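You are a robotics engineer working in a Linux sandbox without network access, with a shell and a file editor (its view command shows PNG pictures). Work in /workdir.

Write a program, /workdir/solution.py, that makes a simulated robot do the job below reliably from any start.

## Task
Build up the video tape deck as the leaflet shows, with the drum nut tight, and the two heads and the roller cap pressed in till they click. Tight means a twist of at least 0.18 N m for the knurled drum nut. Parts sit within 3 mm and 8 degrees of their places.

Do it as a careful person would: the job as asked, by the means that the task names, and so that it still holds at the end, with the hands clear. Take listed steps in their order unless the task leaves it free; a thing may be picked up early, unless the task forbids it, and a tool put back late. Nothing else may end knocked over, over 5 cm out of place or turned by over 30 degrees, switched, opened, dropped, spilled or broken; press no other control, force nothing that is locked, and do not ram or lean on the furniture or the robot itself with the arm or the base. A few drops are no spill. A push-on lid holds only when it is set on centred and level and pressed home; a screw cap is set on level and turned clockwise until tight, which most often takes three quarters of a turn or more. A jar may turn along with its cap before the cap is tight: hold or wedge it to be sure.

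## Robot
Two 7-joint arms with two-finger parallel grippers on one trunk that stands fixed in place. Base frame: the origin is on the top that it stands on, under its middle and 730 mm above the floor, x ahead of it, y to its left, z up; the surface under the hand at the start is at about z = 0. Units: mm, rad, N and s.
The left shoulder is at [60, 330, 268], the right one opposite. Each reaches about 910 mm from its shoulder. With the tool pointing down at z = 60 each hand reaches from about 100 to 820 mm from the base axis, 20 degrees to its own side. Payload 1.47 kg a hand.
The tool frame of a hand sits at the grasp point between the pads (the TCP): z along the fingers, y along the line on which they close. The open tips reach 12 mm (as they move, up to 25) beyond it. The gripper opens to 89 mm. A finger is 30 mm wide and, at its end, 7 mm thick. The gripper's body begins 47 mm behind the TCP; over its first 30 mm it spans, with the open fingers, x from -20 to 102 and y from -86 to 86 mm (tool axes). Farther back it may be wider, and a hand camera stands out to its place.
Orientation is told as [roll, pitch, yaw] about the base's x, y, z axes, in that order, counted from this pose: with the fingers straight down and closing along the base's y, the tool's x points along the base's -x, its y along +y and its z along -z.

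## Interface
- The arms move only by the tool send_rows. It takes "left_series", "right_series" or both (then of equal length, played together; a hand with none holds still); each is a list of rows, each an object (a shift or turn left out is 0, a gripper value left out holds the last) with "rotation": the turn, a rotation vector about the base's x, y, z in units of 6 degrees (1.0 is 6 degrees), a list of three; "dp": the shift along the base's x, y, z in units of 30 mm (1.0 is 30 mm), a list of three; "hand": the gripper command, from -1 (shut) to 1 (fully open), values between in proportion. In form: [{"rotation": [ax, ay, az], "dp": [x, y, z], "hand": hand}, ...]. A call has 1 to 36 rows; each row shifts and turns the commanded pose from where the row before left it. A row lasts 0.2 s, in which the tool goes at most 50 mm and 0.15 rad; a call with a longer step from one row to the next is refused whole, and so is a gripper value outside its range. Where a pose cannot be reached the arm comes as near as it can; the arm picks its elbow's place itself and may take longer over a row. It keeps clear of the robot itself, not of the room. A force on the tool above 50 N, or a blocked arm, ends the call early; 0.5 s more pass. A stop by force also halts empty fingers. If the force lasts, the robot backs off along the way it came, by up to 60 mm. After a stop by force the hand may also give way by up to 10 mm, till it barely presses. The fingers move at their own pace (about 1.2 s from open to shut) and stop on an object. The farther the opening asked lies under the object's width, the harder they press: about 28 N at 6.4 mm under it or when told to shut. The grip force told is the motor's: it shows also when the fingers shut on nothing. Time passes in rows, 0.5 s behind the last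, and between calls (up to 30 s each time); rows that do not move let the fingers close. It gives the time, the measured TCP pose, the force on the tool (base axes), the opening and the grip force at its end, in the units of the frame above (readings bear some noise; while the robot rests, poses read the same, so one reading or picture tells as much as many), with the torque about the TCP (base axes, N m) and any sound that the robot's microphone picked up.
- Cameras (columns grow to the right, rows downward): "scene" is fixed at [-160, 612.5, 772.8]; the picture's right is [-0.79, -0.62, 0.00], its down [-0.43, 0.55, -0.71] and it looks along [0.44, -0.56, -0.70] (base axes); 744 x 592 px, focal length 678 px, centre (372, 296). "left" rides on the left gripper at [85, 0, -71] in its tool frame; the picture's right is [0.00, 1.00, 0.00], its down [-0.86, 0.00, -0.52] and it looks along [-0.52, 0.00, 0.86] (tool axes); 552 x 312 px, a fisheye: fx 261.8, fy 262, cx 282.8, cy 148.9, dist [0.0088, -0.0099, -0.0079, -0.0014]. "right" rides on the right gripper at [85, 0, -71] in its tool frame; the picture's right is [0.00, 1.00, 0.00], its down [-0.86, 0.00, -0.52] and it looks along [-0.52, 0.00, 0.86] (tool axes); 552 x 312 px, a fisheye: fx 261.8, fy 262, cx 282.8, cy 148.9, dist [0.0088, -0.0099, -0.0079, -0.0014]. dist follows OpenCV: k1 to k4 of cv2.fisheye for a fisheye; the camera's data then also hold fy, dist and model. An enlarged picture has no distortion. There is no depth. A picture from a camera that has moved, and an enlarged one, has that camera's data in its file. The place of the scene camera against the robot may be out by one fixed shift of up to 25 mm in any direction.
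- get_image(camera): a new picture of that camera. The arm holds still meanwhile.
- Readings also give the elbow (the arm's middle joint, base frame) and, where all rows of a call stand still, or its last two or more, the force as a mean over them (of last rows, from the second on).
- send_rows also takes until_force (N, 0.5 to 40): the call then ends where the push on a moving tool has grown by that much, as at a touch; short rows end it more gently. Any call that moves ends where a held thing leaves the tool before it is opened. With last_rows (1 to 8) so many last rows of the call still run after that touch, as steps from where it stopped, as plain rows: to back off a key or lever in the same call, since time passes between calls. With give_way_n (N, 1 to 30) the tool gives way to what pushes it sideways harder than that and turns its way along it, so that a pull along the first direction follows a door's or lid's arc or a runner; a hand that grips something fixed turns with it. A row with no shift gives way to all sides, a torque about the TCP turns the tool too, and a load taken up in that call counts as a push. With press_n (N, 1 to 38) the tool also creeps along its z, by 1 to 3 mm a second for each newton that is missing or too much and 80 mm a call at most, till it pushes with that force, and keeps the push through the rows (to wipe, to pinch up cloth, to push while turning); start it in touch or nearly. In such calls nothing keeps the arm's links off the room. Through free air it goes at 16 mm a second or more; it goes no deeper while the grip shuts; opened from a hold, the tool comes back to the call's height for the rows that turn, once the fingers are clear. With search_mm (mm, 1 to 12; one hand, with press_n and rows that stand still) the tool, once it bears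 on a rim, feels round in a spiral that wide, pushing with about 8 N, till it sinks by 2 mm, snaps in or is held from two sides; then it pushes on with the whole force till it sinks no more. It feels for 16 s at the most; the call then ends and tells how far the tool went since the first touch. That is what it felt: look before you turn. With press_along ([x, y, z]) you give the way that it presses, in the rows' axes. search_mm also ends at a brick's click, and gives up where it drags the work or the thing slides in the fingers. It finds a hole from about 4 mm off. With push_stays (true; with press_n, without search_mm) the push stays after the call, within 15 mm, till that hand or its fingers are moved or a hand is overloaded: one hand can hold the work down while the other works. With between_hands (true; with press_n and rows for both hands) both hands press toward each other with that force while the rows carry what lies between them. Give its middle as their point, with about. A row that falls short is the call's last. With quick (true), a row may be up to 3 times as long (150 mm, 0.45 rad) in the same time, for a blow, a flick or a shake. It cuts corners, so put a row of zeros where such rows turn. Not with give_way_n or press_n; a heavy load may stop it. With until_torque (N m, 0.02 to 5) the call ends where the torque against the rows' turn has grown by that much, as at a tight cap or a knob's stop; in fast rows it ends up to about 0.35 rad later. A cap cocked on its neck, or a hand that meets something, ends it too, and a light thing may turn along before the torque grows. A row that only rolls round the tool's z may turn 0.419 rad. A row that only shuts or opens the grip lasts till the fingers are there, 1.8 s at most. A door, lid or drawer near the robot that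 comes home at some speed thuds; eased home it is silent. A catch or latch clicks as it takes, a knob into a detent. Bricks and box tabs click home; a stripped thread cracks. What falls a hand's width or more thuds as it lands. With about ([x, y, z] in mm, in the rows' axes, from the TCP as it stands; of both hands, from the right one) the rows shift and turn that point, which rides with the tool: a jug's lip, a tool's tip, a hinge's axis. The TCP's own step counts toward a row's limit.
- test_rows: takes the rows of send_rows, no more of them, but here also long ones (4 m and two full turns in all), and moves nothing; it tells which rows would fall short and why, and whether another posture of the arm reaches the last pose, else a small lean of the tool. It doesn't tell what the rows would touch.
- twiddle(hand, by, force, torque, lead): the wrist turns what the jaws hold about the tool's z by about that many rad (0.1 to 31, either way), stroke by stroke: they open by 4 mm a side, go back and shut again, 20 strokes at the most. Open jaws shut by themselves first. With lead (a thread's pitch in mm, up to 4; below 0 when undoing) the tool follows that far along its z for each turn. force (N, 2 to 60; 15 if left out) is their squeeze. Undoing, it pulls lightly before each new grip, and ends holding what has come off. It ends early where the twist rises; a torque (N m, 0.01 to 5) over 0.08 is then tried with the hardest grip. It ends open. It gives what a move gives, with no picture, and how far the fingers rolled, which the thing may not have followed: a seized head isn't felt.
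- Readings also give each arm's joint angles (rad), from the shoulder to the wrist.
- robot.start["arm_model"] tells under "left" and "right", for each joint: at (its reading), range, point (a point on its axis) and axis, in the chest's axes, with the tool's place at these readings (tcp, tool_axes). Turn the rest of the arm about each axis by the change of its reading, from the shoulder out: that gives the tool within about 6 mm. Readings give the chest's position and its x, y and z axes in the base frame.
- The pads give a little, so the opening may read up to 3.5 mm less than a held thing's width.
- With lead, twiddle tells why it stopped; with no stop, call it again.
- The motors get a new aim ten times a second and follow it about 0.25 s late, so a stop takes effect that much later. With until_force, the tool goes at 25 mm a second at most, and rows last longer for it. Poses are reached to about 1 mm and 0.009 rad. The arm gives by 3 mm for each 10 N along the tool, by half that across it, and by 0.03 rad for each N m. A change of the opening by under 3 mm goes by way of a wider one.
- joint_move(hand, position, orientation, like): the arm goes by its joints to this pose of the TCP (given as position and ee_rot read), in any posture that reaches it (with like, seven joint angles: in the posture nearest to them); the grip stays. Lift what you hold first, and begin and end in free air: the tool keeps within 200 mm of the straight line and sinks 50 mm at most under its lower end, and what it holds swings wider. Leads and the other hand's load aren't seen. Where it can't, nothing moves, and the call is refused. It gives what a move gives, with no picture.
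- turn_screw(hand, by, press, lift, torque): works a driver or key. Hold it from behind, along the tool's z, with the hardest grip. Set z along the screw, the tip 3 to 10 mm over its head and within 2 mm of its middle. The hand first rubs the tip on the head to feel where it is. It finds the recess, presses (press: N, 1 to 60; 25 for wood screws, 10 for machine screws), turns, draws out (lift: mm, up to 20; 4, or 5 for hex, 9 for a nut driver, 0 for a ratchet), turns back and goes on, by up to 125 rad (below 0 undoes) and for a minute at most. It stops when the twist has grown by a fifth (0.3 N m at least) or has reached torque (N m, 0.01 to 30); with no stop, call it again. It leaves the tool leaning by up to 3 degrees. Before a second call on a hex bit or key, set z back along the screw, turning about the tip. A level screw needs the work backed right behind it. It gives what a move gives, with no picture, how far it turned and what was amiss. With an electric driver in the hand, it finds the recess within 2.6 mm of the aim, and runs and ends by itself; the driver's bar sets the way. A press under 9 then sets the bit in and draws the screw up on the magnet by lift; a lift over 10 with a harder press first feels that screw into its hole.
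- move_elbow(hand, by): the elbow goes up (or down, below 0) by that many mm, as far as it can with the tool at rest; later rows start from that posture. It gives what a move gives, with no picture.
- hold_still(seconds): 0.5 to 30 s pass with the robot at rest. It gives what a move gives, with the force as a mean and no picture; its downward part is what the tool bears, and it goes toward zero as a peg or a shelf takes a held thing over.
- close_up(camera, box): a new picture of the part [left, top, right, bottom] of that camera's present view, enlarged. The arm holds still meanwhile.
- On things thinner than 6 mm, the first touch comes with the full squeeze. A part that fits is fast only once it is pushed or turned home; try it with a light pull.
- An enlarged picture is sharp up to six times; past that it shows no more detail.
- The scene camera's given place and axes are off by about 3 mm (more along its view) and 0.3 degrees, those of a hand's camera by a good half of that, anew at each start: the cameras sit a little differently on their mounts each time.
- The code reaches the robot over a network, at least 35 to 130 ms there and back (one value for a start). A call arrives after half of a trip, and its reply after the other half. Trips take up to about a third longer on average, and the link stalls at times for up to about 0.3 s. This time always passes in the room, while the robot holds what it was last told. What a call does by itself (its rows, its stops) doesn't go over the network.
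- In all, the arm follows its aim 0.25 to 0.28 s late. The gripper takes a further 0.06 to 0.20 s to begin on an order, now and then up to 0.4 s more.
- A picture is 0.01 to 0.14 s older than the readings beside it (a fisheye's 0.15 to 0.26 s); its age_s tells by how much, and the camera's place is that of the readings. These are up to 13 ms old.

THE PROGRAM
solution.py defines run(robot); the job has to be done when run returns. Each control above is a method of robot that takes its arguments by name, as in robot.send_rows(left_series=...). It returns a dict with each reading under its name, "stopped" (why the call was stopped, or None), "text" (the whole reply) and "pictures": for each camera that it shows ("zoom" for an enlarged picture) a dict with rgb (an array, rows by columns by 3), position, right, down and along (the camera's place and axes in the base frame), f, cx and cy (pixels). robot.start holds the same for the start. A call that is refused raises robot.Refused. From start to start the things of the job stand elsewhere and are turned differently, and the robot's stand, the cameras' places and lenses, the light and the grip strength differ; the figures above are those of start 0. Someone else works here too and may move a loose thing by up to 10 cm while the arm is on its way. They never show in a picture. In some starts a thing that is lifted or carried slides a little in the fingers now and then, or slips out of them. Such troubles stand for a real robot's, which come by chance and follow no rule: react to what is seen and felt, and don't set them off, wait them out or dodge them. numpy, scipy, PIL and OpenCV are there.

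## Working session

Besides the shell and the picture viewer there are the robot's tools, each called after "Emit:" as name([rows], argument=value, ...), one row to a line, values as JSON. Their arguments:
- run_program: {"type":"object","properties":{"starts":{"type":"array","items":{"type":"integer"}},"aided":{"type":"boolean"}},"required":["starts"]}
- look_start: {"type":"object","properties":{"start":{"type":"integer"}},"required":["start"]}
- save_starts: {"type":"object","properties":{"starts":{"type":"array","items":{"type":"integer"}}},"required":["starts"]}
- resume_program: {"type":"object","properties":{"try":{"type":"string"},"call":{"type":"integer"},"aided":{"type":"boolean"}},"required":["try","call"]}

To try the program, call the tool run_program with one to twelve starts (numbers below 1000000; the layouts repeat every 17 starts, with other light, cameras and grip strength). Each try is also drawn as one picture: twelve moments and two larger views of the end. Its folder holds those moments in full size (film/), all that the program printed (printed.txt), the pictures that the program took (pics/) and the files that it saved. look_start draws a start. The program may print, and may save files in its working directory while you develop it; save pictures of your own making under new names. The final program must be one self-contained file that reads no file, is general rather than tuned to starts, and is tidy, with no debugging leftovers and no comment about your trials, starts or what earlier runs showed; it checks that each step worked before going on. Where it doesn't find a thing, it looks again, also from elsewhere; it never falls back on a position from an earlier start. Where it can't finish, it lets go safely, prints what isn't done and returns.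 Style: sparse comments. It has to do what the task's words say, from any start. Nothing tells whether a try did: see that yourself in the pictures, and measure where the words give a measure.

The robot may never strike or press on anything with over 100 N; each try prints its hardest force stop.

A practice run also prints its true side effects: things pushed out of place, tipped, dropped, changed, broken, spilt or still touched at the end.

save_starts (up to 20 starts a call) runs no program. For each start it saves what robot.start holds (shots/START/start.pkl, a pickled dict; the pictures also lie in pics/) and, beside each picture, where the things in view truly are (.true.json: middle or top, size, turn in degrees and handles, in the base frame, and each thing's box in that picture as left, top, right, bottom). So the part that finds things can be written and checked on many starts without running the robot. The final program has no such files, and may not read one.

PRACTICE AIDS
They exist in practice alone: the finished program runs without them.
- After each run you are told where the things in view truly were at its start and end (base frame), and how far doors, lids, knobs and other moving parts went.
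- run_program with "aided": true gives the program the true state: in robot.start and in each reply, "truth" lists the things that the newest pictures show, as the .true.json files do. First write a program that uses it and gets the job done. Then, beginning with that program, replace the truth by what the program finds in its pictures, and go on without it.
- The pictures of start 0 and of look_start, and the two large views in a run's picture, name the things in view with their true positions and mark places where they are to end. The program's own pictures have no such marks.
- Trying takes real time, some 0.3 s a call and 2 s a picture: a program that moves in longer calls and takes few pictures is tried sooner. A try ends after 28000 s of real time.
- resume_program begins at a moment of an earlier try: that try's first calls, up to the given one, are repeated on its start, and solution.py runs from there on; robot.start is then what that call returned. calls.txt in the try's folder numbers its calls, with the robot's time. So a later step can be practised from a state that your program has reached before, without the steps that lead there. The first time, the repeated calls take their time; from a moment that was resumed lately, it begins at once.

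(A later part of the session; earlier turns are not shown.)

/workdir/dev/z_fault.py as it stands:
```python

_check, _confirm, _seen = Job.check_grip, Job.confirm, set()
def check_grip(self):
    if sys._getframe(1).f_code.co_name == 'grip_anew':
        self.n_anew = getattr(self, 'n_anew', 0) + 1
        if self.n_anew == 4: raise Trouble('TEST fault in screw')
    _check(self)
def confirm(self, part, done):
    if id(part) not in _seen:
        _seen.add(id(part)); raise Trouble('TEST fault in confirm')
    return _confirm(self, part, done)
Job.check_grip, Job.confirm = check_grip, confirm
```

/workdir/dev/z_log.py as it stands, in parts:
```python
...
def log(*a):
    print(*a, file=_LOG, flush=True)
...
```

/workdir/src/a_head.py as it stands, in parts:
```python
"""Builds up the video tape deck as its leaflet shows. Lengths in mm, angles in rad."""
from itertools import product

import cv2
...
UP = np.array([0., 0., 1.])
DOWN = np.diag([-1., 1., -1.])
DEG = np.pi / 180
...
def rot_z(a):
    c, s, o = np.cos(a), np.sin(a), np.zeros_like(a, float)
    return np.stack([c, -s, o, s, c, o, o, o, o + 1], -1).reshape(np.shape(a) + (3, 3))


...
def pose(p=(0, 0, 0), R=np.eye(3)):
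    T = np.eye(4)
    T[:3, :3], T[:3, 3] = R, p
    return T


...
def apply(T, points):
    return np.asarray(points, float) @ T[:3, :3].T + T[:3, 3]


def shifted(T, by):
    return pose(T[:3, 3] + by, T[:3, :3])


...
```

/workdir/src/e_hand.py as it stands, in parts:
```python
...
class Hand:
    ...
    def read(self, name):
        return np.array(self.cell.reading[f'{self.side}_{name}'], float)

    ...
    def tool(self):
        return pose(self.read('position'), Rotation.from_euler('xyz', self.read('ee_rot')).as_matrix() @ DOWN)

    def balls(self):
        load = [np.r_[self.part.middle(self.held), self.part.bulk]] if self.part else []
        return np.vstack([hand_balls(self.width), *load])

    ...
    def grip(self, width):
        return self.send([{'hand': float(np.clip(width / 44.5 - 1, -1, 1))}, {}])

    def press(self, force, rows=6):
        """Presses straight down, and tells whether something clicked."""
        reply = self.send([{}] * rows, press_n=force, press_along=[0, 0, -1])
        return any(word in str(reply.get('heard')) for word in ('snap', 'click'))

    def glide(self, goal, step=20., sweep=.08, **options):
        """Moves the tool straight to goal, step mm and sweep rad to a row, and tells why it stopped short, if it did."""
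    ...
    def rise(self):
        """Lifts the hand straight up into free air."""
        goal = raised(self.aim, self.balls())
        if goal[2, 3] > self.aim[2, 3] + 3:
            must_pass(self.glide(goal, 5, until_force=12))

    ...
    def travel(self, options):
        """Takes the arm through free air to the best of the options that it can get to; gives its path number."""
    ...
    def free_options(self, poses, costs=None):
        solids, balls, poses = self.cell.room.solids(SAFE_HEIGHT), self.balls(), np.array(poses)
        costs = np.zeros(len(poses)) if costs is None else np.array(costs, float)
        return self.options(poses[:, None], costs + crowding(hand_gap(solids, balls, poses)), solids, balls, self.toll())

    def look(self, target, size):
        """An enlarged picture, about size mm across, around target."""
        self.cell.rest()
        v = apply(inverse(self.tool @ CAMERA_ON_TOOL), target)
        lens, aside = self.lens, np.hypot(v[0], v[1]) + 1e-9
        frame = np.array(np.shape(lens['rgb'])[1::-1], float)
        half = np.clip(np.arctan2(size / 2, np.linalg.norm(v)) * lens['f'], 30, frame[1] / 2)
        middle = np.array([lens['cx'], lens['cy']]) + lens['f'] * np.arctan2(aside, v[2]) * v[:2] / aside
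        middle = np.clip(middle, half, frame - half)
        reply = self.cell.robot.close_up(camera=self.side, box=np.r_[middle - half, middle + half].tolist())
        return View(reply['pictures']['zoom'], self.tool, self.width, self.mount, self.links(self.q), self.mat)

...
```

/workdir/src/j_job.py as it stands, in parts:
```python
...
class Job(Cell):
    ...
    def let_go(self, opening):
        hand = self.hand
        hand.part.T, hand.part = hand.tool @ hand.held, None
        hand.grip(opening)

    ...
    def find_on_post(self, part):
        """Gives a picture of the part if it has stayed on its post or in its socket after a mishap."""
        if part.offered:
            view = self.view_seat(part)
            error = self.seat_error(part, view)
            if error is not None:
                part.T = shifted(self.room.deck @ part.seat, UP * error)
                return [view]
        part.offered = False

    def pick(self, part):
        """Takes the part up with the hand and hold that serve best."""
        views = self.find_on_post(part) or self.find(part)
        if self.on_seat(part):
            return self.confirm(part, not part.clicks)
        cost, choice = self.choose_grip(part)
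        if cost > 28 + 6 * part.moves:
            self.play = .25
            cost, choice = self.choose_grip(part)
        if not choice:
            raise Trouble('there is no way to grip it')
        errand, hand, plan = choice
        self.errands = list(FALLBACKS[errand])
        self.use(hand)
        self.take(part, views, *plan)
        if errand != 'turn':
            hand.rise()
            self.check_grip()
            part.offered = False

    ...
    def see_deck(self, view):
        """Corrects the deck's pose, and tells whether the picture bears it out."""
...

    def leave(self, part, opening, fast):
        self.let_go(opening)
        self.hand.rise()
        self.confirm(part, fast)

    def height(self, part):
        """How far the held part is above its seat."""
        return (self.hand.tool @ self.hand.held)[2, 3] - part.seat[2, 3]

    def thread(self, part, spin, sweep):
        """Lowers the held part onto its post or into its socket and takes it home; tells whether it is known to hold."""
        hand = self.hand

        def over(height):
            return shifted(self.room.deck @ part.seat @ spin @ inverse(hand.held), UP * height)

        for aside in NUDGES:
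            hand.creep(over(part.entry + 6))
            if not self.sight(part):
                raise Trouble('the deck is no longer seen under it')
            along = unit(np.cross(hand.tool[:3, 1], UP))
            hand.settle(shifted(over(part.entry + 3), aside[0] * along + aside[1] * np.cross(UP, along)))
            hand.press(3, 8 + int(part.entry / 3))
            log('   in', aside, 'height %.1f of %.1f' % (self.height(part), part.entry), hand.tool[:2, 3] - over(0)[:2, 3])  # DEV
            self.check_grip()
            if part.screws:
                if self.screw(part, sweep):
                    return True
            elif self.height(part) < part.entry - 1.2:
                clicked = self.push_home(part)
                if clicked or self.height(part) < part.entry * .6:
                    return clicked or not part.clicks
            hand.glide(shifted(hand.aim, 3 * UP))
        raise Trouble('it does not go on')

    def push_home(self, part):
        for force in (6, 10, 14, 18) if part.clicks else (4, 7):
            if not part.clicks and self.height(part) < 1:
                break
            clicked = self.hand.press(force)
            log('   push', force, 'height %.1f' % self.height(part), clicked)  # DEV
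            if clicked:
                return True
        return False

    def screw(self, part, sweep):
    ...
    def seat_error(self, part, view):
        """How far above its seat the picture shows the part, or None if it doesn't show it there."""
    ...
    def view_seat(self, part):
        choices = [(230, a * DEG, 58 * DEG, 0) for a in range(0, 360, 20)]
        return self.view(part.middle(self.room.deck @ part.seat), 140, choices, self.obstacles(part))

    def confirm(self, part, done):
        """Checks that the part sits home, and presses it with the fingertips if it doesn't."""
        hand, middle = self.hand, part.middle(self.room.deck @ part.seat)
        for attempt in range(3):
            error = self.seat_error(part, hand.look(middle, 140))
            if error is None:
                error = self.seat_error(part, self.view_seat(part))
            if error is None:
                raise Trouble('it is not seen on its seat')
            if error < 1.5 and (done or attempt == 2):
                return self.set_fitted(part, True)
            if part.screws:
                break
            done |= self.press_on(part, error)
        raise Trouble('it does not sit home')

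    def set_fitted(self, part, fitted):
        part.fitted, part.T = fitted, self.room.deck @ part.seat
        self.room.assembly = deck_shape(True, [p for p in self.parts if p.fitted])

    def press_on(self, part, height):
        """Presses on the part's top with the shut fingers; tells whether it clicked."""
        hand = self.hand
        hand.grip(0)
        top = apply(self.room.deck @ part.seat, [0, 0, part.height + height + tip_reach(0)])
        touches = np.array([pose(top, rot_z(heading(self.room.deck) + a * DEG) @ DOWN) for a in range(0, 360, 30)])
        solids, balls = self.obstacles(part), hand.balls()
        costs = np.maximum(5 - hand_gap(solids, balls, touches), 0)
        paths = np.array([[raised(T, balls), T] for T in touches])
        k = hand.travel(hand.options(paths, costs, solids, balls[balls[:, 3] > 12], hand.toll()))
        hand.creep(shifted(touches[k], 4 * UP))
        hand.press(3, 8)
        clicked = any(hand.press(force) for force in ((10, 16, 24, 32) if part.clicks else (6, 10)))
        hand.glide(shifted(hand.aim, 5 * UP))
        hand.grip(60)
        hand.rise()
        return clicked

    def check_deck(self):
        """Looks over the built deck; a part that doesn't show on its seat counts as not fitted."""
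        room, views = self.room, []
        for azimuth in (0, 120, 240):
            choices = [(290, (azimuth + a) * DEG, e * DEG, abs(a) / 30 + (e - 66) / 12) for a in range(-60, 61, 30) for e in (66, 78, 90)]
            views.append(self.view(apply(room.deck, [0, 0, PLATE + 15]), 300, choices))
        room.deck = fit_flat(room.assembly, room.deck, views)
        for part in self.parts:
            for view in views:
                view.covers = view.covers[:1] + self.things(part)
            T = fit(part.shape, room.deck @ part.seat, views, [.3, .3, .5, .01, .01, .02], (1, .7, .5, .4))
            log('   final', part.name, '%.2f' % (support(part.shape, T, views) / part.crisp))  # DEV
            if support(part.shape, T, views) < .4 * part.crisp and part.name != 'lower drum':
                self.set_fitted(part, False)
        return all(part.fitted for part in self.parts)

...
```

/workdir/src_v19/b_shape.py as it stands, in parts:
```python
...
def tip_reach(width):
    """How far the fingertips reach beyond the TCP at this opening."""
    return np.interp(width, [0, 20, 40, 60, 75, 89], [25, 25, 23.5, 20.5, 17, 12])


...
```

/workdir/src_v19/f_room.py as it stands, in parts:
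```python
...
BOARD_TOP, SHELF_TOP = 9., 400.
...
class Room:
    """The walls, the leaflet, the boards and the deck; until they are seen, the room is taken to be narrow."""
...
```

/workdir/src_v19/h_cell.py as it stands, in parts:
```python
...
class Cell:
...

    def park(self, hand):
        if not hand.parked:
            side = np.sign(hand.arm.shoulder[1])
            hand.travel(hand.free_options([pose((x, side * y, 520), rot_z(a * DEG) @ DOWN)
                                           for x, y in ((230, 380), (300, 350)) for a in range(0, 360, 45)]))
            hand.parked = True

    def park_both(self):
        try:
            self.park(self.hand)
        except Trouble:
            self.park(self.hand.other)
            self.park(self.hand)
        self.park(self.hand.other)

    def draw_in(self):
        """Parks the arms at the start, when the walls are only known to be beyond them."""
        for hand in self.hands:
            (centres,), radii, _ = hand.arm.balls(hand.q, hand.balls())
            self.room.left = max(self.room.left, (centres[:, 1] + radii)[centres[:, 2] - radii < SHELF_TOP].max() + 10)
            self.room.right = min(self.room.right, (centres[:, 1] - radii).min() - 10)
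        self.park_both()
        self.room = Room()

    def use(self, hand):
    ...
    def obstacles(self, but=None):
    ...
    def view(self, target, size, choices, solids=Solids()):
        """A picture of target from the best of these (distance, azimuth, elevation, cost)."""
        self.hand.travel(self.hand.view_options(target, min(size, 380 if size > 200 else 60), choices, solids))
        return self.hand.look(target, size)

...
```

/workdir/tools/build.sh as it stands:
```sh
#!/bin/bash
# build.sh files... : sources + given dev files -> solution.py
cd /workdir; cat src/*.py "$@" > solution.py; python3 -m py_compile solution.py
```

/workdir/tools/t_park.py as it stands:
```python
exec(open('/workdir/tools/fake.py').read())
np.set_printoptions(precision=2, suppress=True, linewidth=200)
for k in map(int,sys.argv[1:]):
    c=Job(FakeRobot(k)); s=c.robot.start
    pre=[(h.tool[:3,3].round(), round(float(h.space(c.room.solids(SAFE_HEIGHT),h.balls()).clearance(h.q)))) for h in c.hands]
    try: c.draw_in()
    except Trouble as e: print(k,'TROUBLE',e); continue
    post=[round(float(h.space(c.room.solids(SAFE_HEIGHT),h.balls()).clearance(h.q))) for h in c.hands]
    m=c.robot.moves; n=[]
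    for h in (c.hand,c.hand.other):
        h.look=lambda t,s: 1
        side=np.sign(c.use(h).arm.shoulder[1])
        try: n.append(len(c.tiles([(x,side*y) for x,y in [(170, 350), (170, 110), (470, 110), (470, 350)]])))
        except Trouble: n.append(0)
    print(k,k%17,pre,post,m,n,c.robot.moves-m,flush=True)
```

```bash
cd /workdir; cat > tools/sub.py <<'EOF'
def sub(path, old, new):
    path = '/workdir/src/' + path
    s = open(path).read()
    assert s.count(old) == 1, (path, old, s.count(old))
    open(path, 'w').write(s.replace(old, new))
EOF
python3 - <<'EOF'
exec(open('tools/sub.py').read())
sub('h_cell.py', '''    def park(self, hand):
        if not hand.parked:
            side = np.sign(hand.arm.shoulder[1])
            hand.travel(hand.free_options([pose((x, side * y, 520), rot_z(a * DEG) @ DOWN)
                                           for x, y in ((230, 380), (300, 350)) for a in range(0, 360, 45)]))
            hand.parked = True
''', '''    def park(self, hand):
        if not hand.parked:
            hand.travel(hand.park_options())
            hand.parked = True
''')
sub('h_cell.py', '''        """Parks the arms at the start, when the walls are only known to be beyond them."""
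        for hand in self.hands:
            (centres,), radii, _ = hand.arm.balls(hand.q, hand.balls())
            self.room.left = max(self.room.left, (centres[:, 1] + radii)[centres[:, 2] - radii < SHELF_TOP].max() + 10)
            self.room.right = min(self.room.right, (centres[:, 1] - radii).min() - 10)
        self.park_both()
        self.room = Room()
''', '''        """Parks the arms well inside the room at the start, when its walls are only known to be beyond them."""
        narrow, wide = self.room, Room()
        for hand in self.hands:
            (centres,), radii, _ = hand.arm.balls(hand.q, hand.balls())
            wide.left = max(wide.left, (centres[:, 1] + radii)[centres[:, 2] - radii < SHELF_TOP].max() + 10)
            wide.right = min(wide.right, (centres[:, 1] - radii).min() - 10)
        for hand in self.hands[::-1] * 2:
            if not hand.parked:
                options, self.room = hand.park_options(), wide
                with suppress(Trouble):
                    hand.travel(options)
                    hand.parked = True
                self.room = narrow
        self.room = narrow if self.hand.parked and self.hand.other.parked else wide
''')
sub('a_head.py', 'from itertools import product\n', 'from contextlib import suppress\nfrom itertools import product\n')
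sub('e_hand.py', '''    def look(self, target, size):
''', '''    def park_options(self):
        side = np.sign(self.arm.shoulder[1])
        return self.free_options([pose((x, side * y, 520), rot_z(a * DEG) @ DOWN)
                                  for x, y in ((230, 380), (300, 350)) for a in range(0, 360, 45)])

    def look(self, target, size):
''')
sub('j_job.py', '''            return self.confirm(part, not part.clicks)
''', '''            return self.confirm(part, False)
''')
sub('j_job.py', '''                part.T = shifted(self.room.deck @ part.seat, UP * error)
''', '''                part.T = shifted(self.room.deck @ part.seat, UP * max(error, 0))
''')
sub('j_job.py', '''    def leave(self, part, opening, fast):
        self.let_go(opening)
        self.hand.rise()
        self.confirm(part, fast)
''', '''    def leave(self, part, opening, felt_home):
        self.let_go(opening)
        self.hand.rise()
        self.confirm(part, felt_home)
''')
sub('j_job.py', '''and takes it home; tells whether it is known to hold."""''', '''and takes it home; tells whether that was felt."""''')
sub('j_job.py', '''                clicked = self.push_home(part)
                if clicked or self.height(part) < part.entry * .6:
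                    return clicked or not part.clicks
''', '''                home = self.push_home(part)
                if home or self.height(part) < part.entry * .6:
                    return home
''')
sub('j_job.py', '''        for force in (6, 10, 14, 18) if part.clicks else (4, 7):
            if not part.clicks and self.height(part) < 1:
                break
            clicked = self.hand.press(force)
            log('   push', force, 'height %.1f' % self.height(part), clicked)  # DEV
            if clicked:
                return True
        return False
''', '''        for force in (6, 10, 14, 18) if part.clicks else (4, 7, 7):
            clicked = self.hand.press(force)
            log('   push', force, 'height %.1f' % self.height(part), clicked)  # DEV
            if clicked if part.clicks else self.height(part) < 1.2:
                return True
        return False
''')
sub('j_job.py', '''        return self.view(part.middle(self.room.deck @ part.seat), 140, choices, self.obstacles(part))

    def confirm(self, part, done):
        """Checks that the part sits home, and presses it with the fingertips if it doesn't."""
        hand, middle = self.hand, part.middle(self.room.deck @ part.seat)
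        for attempt in range(3):
''', '''        view = self.view(part.middle(self.room.deck @ part.seat), 170, choices, self.obstacles(part))
        self.see_deck(view)
        return view

    def confirm(self, part, felt_home):
        """Checks that the part is on its seat; unless it was felt to go home, the fingertips press it there."""
        hand, middle = self.hand, part.middle(self.room.deck @ part.seat)
        for _ in range(3):
''')
sub('j_job.py', '''            if error < 1.5 and (done or attempt == 2):
                return self.set_fitted(part, True)
            if part.screws:
                break
            done |= self.press_on(part, error)
''', '''            if felt_home and error < 5:
                return self.set_fitted(part, True)
            if part.screws:
                break
            felt_home = self.press_on(part, max(error, 0) + 2)
''')
sub('j_job.py', '''        """Presses on the part's top with the shut fingers; tells whether it clicked."""
        hand = self.hand
        hand.grip(0)
        top = apply(self.room.deck @ part.seat, [0, 0, part.height + height + tip_reach(0)])
''', '''        """Presses on the part's top with the fingertips, astride its post if that stands out; tells whether it is home."""
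        hand = self.hand
        hand.grip(12 * (part.entry > part.height))
        top = apply(self.room.deck @ part.seat, [0, 0, part.height + height + tip_reach(0)])
''')
sub('j_job.py', '''        clicked = any(hand.press(force) for force in ((10, 16, 24, 32) if part.clicks else (6, 10)))
        hand.glide(shifted(hand.aim, 5 * UP))
        hand.grip(60)
        hand.rise()
        return clicked
''', '''        clicked = any(hand.press(force) for force in ((10, 16, 22) if part.clicks else (6, 10)))
        home = clicked or hand.tool[2, 3] < top[2] - height + .5
        log('   pressed', clicked, hand.tool[2, 3] - top[2] + height)  # DEV
        hand.glide(shifted(hand.aim, 15 * UP))
        hand.grip(60)
        hand.rise()
        return home
''')
sub('j_job.py', '''                self.set_fitted(part, False)
''', '''                self.set_fitted(part, self.seat_error(part, self.view_seat(part)) is not None)
''')
EOF
echo 105 107 108 109 110 111 112 113 114 115 116 117 118 119 120 121 122 123 124 125 0 1 2 3 4 5 6 7 8 9 10 11 12 13 14 15 16 | xargs -n19 -P2 python3 tools/t_park.py 2>&1 | sort -n | sed 's/(array([^)]*)//g'
```

```text
0 0 [, -82), , 46)] [42, 47] 2 [4, 4] 9
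1 1 [, 20), , -60)] [41, 49] 3 [4, 4] 9
2 2 [, -39), , 47)] [68, 49] 2 [4, 4] 9
3 3 [, 7), , 32)] [41, 49] 3 [4, 4] 9
4 4 [, 41), , 34)] [68, 49] 3 [4, 4] 9
5 5 [, 1), , 35)] [68, 49] 3 [4, 4] 9
6 6 [, -43), , 23)] [41, 49] 3 [4, 4] 9
7 7 [, 16), , 48)] [68, 49] 2 [4, 4] 9
8 8 [, 40), , 23)] [68, 49] 3 [4, 4] 9
9 9 [, -57), , 47)] [42, 49] 2 [4, 4] 9
10 10 [, -79), , 34)] [41, 49] 3 [4, 4] 9
11 11 [, 32), , -19)] [47, 49] 3 [4, 4] 9
12 12 [, 7), , 41)] [68, 49] 3 [4, 4] 9
13 13 [, -42), , 26)] [68, 49] 3 [4, 4] 9
14 14 [, -10), , 33)] [47, 49] 3 [4, 4] 9
15 15 [, -78), , 48)] [41, 49] 2 [4, 4] 9
16 16 [, -45), , 31)] [41, 49] 3 [4, 4] 9
105 3 [, -81), , 16)] [41, 49] 3 [4, 4] 9
107 5 [, -25), , 47)] [68, 49] 2 [4, 4] 9
108 6 [, 10), , 48)] [65, 49] 2 [4, 4] 9
109 7 [, -32), , 35)] [42, 49] 3 [4, 4] 9
110 8 [, -42), , 18)] [42, 49] 3 [4, 4] 9
111 9 [, -51), , 47)] [40, 49] 2 [4, 4] 9
112 10 [, -39), , 8)] [68, 49] 3 [4, 4] 9
113 11 [, 36), , -19)] [47, 49] 3 [4, 4] 9
114 12 [, -54), , 48)] [68, 47] 2 [4, 4] 9
115 13 [, 3), , 10)] [68, 49] 3 [4, 4] 9
116 14 [, -11), , -61)] [47, 49] 3 [4, 4] 9
117 15 [, -77), , 31)] [41, 49] 3 [4, 4] 9
118 16 [, -83), , 49)] [41, 47] 2 [4, 4] 9
119 0 [, -37), , 20)] [41, 49] 3 [4, 4] 9
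120 1 [, -44), , -8)] [41, 49] 3 [4, 4] 9
121 2 [, -53), , 28)] [41, 49] 2 [4, 4] 9
122 3 [, -47), , 30)] [41, 49] 4 [4, 4] 9
123 4 [, -56), , 36)] [41, 49] 3 [4, 4] 9
124 5 [, -17), , 49)] [68, 47] 2 [4, 4] 9
125 6 [, -63), , 40)] [41, 46] 2 [4, 4] 9
```

```bash
cd /workdir; tools/build.sh dev/z_log.py dev/z_fault.py; df -h /workdir | tail -1
```

```text
/dev/vda        252G  5.9G   76G   8% /
```

Emit:
run_program(starts=[103,105,106,118,10], aided=true)

```text
start 103: the program ran to its end; ended at 2032 s after 1095 calls; force stops 0; side effects: none; picture: runs/022_start103/film.png
truly, at the start (base frame, mm): video tape deck middle [371.0, -72.0, 42.0], turned 88.0 degrees; large white gear middle [45.0, -456.0, 10.0], turned 1.0 degrees; small blue gear middle [590.0, -336.0, 10.0], turned -159.0 degrees; grey reel table middle [100.0, -122.0, 13.0], turned -53.0 degrees; black reel table middle [424.0, -303.0, 22.0], turned 120.0 degrees; orange clutch wheel middle [321.0, -420.0, 19.0], turned -46.0 degrees; dull lower drum middle [463.0, 325.0, 18.0], turned -130.0 degrees; green-topped head drum middle [320.0, 133.0, 14.0], turned -134.0 degrees; white guide roller middle [329.0, 226.0, 22.0], turned 107.0 degrees; white guide roller middle [170.0, 82.0, 13.0], turned -47.0 degrees; rubber pinch roller middle [330.0, -488.0, 11.0], turned -40.0 degrees; knurled drum nut middle [168.0, 355.0, 12.0], turned -126.0 degrees; red erase head middle [213.0, 16.0, 15.0], turned 159.0 degrees; silver sound head middle [218.0, 278.0, 24.0], turned -36.0 degrees; yellow roller cap middle [214.0, -341.0, 15.0], turned -10.0 degrees; tape deck leaflet middle [605.0, -80.0, 133.0], turned -90.0 degrees
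truly, at the end (base frame, mm): video tape deck middle [371.0, -72.0, 42.0], turned 88.0 degrees; large white gear middle [372.0, 21.0, 47.0], turned 159.0 degrees; small blue gear middle [418.0, 19.0, 47.0], turned 5.0 degrees; grey reel table middle [428.0, -145.0, 50.0], turned -100.0 degrees; black reel table middle [430.0, -55.0, 50.0], turned 178.0 degrees; orange clutch wheel middle [429.0, -100.0, 47.0], turned -4.0 degrees; dull lower drum middle [323.0, -92.0, 49.0], turned 153.0 degrees; green-topped head drum middle [323.0, -92.0, 66.0], turned -169.0 degrees; white guide roller middle [358.0, -41.0, 52.0], turned 61.0 degrees; white guide roller middle [347.0, -145.0, 52.0], turned 54.0 degrees; rubber pinch roller middle [306.0, 34.0, 50.0], turned 3.0 degrees; knurled drum nut middle [323.0, -92.0, 81.0], turned 176.0 degrees; red erase head middle [306.0, -178.0, 49.0], turned 89.0 degrees; silver sound head middle [299.0, -20.0, 49.0], turned 88.0 degrees; yellow roller cap middle [306.0, 34.0, 68.0], turned -104.0 degrees; parts carton middle [293.0, 513.0, 343.0], turned 170.0 degrees
sound head: TEST fault in confirm
erase head: TEST fault in confirm
lower drum: TEST fault in confirm
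head drum: TEST fault in confirm
drum nut: TEST fault in screw
drum nut: TEST fault in confirm
pinch roller: TEST fault in confirm
roller cap: TEST fault in confirm
guide roller: TEST fault in confirm
guide roller: TEST fault in confirm
small gear: TEST fault in confirm
large gear: TEST fault in confirm
clutch wheel: TEST fault in confirm
black reel: TEST fault in confirm
grey reel: TEST fault in confirm
the deck is built
1093 calls 141 pics 2317 s real, 2032 s sim, 278 cpu, 357 MB

start 105: the program ran to its end; ended at 1880 s after 1027 calls; force stops 0; side effects: none; picture: runs/022_start105/film.png
truly, at the start (base frame, mm): video tape deck middle [379.0, -33.0, 42.0], turned 162.0 degrees; large white gear middle [649.0, -319.0, 10.0], turned 51.0 degrees; small blue gear middle [481.0, -270.0, 19.0], turned -108.0 degrees; grey reel table middle [554.0, -281.0, 13.0], turned 88.0 degrees; black reel table middle [234.0, -363.0, 22.0], turned 109.0 degrees; orange clutch wheel middle [442.0, -426.0, 17.0], turned -13.0 degrees; dull lower drum middle [568.0, 268.0, 9.0], turned 5.0 degrees; green-topped head drum middle [594.0, 363.0, 8.0], turned 123.0 degrees; white guide roller middle [357.0, 155.0, 13.0], turned -140.0 degrees; white guide roller middle [185.0, 266.0, 13.0], turned 30.0 degrees; rubber pinch roller middle [299.0, -424.0, 20.0], turned -98.0 degrees; knurled drum nut middle [268.0, 210.0, 16.0], turned 128.0 degrees; red erase head middle [415.0, 333.0, 24.0], turned -38.0 degrees; silver sound head middle [235.0, 323.0, 24.0], turned -112.0 degrees; yellow roller cap middle [387.0, -282.0, 15.0], turned 164.0 degrees; parts carton middle [343.0, 563.0, 343.0], turned 170.0 degrees
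truly, at the end (base frame, mm): video tape deck middle [379.0, -33.0, 42.0], turned 162.0 degrees; large white gear middle [291.0, -6.0, 47.0], turned 140.0 degrees; small blue gear middle [305.0, 38.0, 47.0], turned -26.0 degrees; grey reel table middle [466.0, 1.0, 50.0], turned 130.0 degrees; black reel table middle [380.0, 28.0, 50.0], turned -153.0 degrees; orange clutch wheel middle [423.0, 14.0, 47.0], turned -21.0 degrees; dull lower drum middle [386.0, -85.0, 49.0], turned -58.0 degrees; green-topped head drum middle [386.0, -85.0, 66.0], turned 60.0 degrees; white guide roller middle [443.0, -76.0, 52.0], turned -67.0 degrees; white guide roller middle [346.0, -37.0, 52.0], turned -151.0 degrees; rubber pinch roller middle [259.0, -66.0, 50.0], turned 4.0 degrees; knurled drum nut middle [386.0, -85.0, 81.0], turned 58.0 degrees; red erase head middle [463.0, -125.0, 49.0], turned 162.0 degrees; silver sound head middle [309.0, -88.0, 49.0], turned 162.0 degrees; yellow roller cap middle [260.0, -66.0, 68.0], turned -123.0 degrees; parts carton middle [343.0, 563.0, 343.0], turned 170.0 degrees
sound head: TEST fault in confirm
erase head: TEST fault in confirm
lower drum: TEST fault in confirm
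head drum: TEST fault in confirm
drum nut: TEST fault in screw
drum nut: TEST fault in confirm
pinch roller: TEST fault in confirm
roller cap: TEST fault in confirm
guide roller: TEST fault in confirm
guide roller: TEST fault in confirm
small gear: TEST fault in confirm
large gear: TEST fault in confirm
clutch wheel: TEST fault in confirm
black reel: TEST fault in confirm
grey reel: TEST fault in confirm
the deck is built
1023 calls 133 pics 2197 s real, 1880 s sim, 222 cpu, 357 MB

start 106: the program ran to its end; ended at 1891 s after 1072 calls; force stops 0; side effects: none; picture: runs/022_start106/film.png
truly, at the start (base frame, mm): video tape deck middle [394.0, 14.0, 42.0], turned -82.0 degrees; large white gear middle [415.0, -224.0, 19.0], turned 139.0 degrees; small blue gear middle [211.0, -337.0, 19.0], turned 71.0 degrees; grey reel table middle [488.0, -424.0, 20.0], turned -149.0 degrees; black reel table middle [367.0, -311.0, 22.0], turned -109.0 degrees; orange clutch wheel middle [321.0, -177.0, 17.0], turned 57.0 degrees; dull lower drum middle [249.0, 235.0, 18.0], turned -164.0 degrees; green-topped head drum middle [421.0, 435.0, 13.0], turned 40.0 degrees; white guide roller middle [333.0, 296.0, 22.0], turned -170.0 degrees; white guide roller middle [318.0, 381.0, 22.0], turned 12.0 degrees; rubber pinch roller middle [180.0, 2.0, 11.0], turned 157.0 degrees; knurled drum nut middle [580.0, 267.0, 7.0], turned -179.0 degrees; red erase head middle [240.0, 342.0, 24.0], turned 38.0 degrees; silver sound head middle [274.0, 436.0, 15.0], turned -155.0 degrees; yellow roller cap middle [243.0, -204.0, 15.0], turned 112.0 degrees; parts carton middle [343.0, 563.0, 343.0], turned 170.0 degrees
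truly, at the end (base frame, mm): video tape deck middle [393.0, 14.0, 42.0], turned -82.0 degrees; large white gear middle [409.0, -76.0, 47.0], turned 164.0 degrees; small blue gear middle [363.0, -83.0, 47.0], turned -115.0 degrees; grey reel table middle [326.0, 77.0, 50.0], turned 180.0 degrees; black reel table middle [339.0, -12.0, 50.0], turned -41.0 degrees; orange clutch wheel middle [332.0, 33.0, 47.0], turned 92.0 degrees; dull lower drum middle [438.0, 43.0, 49.0], turned 144.0 degrees; green-topped head drum middle [437.0, 43.0, 66.0], turned -27.0 degrees; white guide roller middle [404.0, 90.0, 52.0], turned 153.0 degrees; white guide roller middle [412.0, -13.0, 52.0], turned -40.0 degrees; rubber pinch roller middle [476.0, -79.0, 50.0], turned -153.0 degrees; knurled drum nut middle [438.0, 43.0, 81.0], turned 141.0 degrees; red erase head middle [439.0, 130.0, 49.0], turned -82.0 degrees; silver sound head middle [474.0, -24.0, 49.0], turned 98.0 degrees; yellow roller cap middle [476.0, -79.0, 68.0], turned 167.0 degrees; parts carton middle [343.0, 563.0, 343.0], turned 170.0 degrees
sound head: TEST fault in confirm
erase head: TEST fault in confirm
lower drum: TEST fault in confirm
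head drum: TEST fault in confirm
drum nut: TEST fault in screw
drum nut: TEST fault in confirm
pinch roller: TEST fault in confirm
roller cap: TEST fault in confirm
guide roller: TEST fault in confirm
guide roller: TEST fault in confirm
small gear: TEST fault in confirm
large gear: TEST fault in confirm
clutch wheel: TEST fault in confirm
black reel: TEST fault in confirm
grey reel: TEST fault in confirm
the deck is built
1071 calls 133 pics 2226 s real, 1891 s sim, 238 cpu, 359 MB

start 118: the program ran to its end; ended at 1967 s after 1119 calls; force stops 0; side effects: none; picture: runs/022_start118/film.png
truly, at the start (base frame, mm): video tape deck middle [376.0, -24.0, 42.0], turned 3.0 degrees; large white gear middle [512.0, -468.0, 10.0], turned -44.0 degrees; small blue gear middle [521.0, -370.0, 16.0], turned -142.0 degrees; grey reel table middle [165.0, -159.0, 13.0], turned 13.0 degrees; black reel table middle [487.0, -280.0, 22.0], turned -101.0 degrees; orange clutch wheel middle [219.0, -352.0, 19.0], turned 37.0 degrees; dull lower drum middle [448.0, 313.0, 18.0], turned -112.0 degrees; green-topped head drum middle [322.0, 187.0, 17.0], turned -58.0 degrees; white guide roller middle [251.0, 305.0, 22.0], turned -103.0 degrees; white guide roller middle [184.0, 79.0, 13.0], turned 127.0 degrees; rubber pinch roller middle [507.0, -227.0, 20.0], turned 121.0 degrees; knurled drum nut middle [463.0, 394.0, 11.0], turned 114.0 degrees; red erase head middle [307.0, 258.0, 24.0], turned 25.0 degrees; silver sound head middle [509.0, 162.0, 15.0], turned 94.0 degrees; yellow roller cap middle [190.0, -457.0, 6.0], turned 161.0 degrees; parts carton middle [343.0, 563.0, 343.0], turned 170.0 degrees
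truly, at the end (base frame, mm): video tape deck middle [377.0, -24.0, 42.0], turned 3.0 degrees; large white gear middle [468.0, -17.0, 47.0], turned 154.0 degrees; small blue gear middle [471.0, -64.0, 47.0], turned -103.0 degrees; grey reel table middle [307.0, -85.0, 50.0], turned -17.0 degrees; black reel table middle [398.0, -81.0, 50.0], turned -5.0 degrees; orange clutch wheel middle [352.0, -83.0, 47.0], turned -156.0 degrees; dull lower drum middle [352.0, 23.0, 49.0], turned -170.0 degrees; green-topped head drum middle [353.0, 23.0, 66.0], turned -85.0 degrees; white guide roller middle [302.0, -6.0, 52.0], turned 162.0 degrees; white guide roller middle [406.0, -9.0, 52.0], turned 160.0 degrees; rubber pinch roller middle [477.0, 49.0, 50.0], turned 79.0 degrees; knurled drum nut middle [352.0, 23.0, 81.0], turned 109.0 degrees; red erase head middle [266.0, 33.0, 49.0], turned 3.0 degrees; silver sound head middle [423.0, 52.0, 49.0], turned 3.0 degrees; yellow roller cap middle [477.0, 49.0, 68.0], turned -92.0 degrees; parts carton middle [343.0, 563.0, 343.0], turned 170.0 degrees
sound head: it is no longer where it was
sound head: TEST fault in confirm
erase head: TEST fault in confirm
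lower drum: TEST fault in confirm
head drum: TEST fault in confirm
drum nut: TEST fault in screw
drum nut: TEST fault in confirm
pinch roller: TEST fault in confirm
roller cap: TEST fault in confirm
guide roller: TEST fault in confirm
guide roller: TEST fault in confirm
small gear: TEST fault in confirm
large gear: TEST fault in confirm
clutch wheel: TEST fault in confirm
black reel: TEST fault in confirm
grey reel: TEST fault in confirm
the deck is built
1114 calls 143 pics 2306 s real, 1967 s sim, 234 cpu, 368 MB

start 10: the program ran to its end; ended at 1970 s after 1073 calls; force stops 0; side effects: none; picture: runs/022_start10/film.png
truly, at the start (base frame, mm): video tape deck middle [418.0, -16.0, 42.0], turned -88.0 degrees; large white gear middle [213.0, -403.0, 19.0], turned -177.0 degrees; small blue gear middle [213.0, -191.0, 10.0], turned -72.0 degrees; grey reel table middle [450.0, -241.0, 22.0], turned -170.0 degrees; black reel table middle [476.0, -346.0, 22.0], turned 84.0 degrees; orange clutch wheel middle [197.0, 0.0, 10.0], turned -1.0 degrees; dull lower drum middle [520.0, 321.0, 18.0], turned -69.0 degrees; green-topped head drum middle [343.0, 448.0, 8.0], turned -94.0 degrees; white guide roller middle [371.0, 243.0, 22.0], turned 48.0 degrees; white guide roller middle [185.0, 370.0, 13.0], turned -17.0 degrees; rubber pinch roller middle [401.0, -186.0, 11.0], turned -58.0 degrees; knurled drum nut middle [281.0, 282.0, 16.0], turned 178.0 degrees; red erase head middle [233.0, 193.0, 24.0], turned 78.0 degrees; silver sound head middle [407.0, 300.0, 24.0], turned 114.0 degrees; yellow roller cap middle [403.0, -446.0, 6.0], turned -67.0 degrees; drum and head board middle [368.0, 282.0, 5.0], turned -89.0 degrees
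truly, at the end (base frame, mm): video tape deck middle [418.0, -16.0, 42.0], turned -88.0 degrees; large white gear middle [423.0, -108.0, 47.0], turned -101.0 degrees; small blue gear middle [376.0, -109.0, 47.0], turned -80.0 degrees; grey reel table middle [358.0, 54.0, 50.0], turned -109.0 degrees; black reel table middle [361.0, -36.0, 50.0], turned 130.0 degrees; orange clutch wheel middle [359.0, 9.0, 47.0], turned -30.0 degrees; dull lower drum middle [465.0, 7.0, 49.0], turned -99.0 degrees; green-topped head drum middle [465.0, 7.0, 66.0], turned 163.0 degrees; white guide roller middle [437.0, 59.0, 52.0], turned 10.0 degrees; white guide roller middle [433.0, -45.0, 52.0], turned -135.0 degrees; rubber pinch roller middle [488.0, -118.0, 50.0], turned -11.0 degrees; knurled drum nut middle [465.0, 7.0, 81.0], turned 162.0 degrees; red erase head middle [477.0, 94.0, 49.0], turned 92.0 degrees; silver sound head middle [493.0, -64.0, 49.0], turned 91.0 degrees; yellow roller cap middle [489.0, -118.0, 68.0], turned -22.0 degrees; parts carton middle [343.0, 563.0, 343.0], turned 170.0 degrees
sound head: TEST fault in confirm
erase head: TEST fault in confirm
lower drum: TEST fault in confirm
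head drum: TEST fault in confirm
drum nut: TEST fault in screw
drum nut: TEST fault in confirm
pinch roller: TEST fault in confirm
roller cap: TEST fault in confirm
guide roller: TEST fault in confirm
guide roller: TEST fault in confirm
small gear: TEST fault in confirm
large gear: TEST fault in confirm
clutch wheel: TEST fault in confirm
black reel: TEST fault in confirm
grey reel: TEST fault in confirm
the deck is built
1069 calls 133 pics 2261 s real, 1970 s sim, 225 cpu, 359 MB
```

```bash
cd /workdir; grep -l crack runs/02*/log.txt; grep -h "   pressed" runs/022*/log.txt | awk '{print $2, int($3*10)/10}' | sort -k2 -n | tr '\n' ';'; tools/build.sh dev/z_log.py
```

```text
False -1.1;False -1;False -0.9;False -0.9;False -0.9;False -0.9;False -0.8;False -0.8;False -0.8;False -0.8;False -0.8;False -0.8;False -0.8;False -0.7;False -0.7;False -0.7;False -0.7;False -0.7;False -0.7;False -0.7;False -0.7;False -0.7;False -0.7;False -0.7;False -0.7;False -0.7;False -0.7;False -0.7;False -0.7;False -0.7;False -0.7;False -0.7;False -0.7;False -0.7;False -0.7;False -0.6;False -0.6;False -0.6;False -0.6;False -0.6;False -0.6;False -0.6;False -0.5;False -0.5;False -0.5;False -0.5;False -0.5;False -0.4;False -0.4;False -0.4;False -0.1;False -0.1;False -0.1;False 0;False 0;False 0;False 0;False 0;False 0;False 0;False 0;False 0;False 0;False 0;False 0.1;
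```

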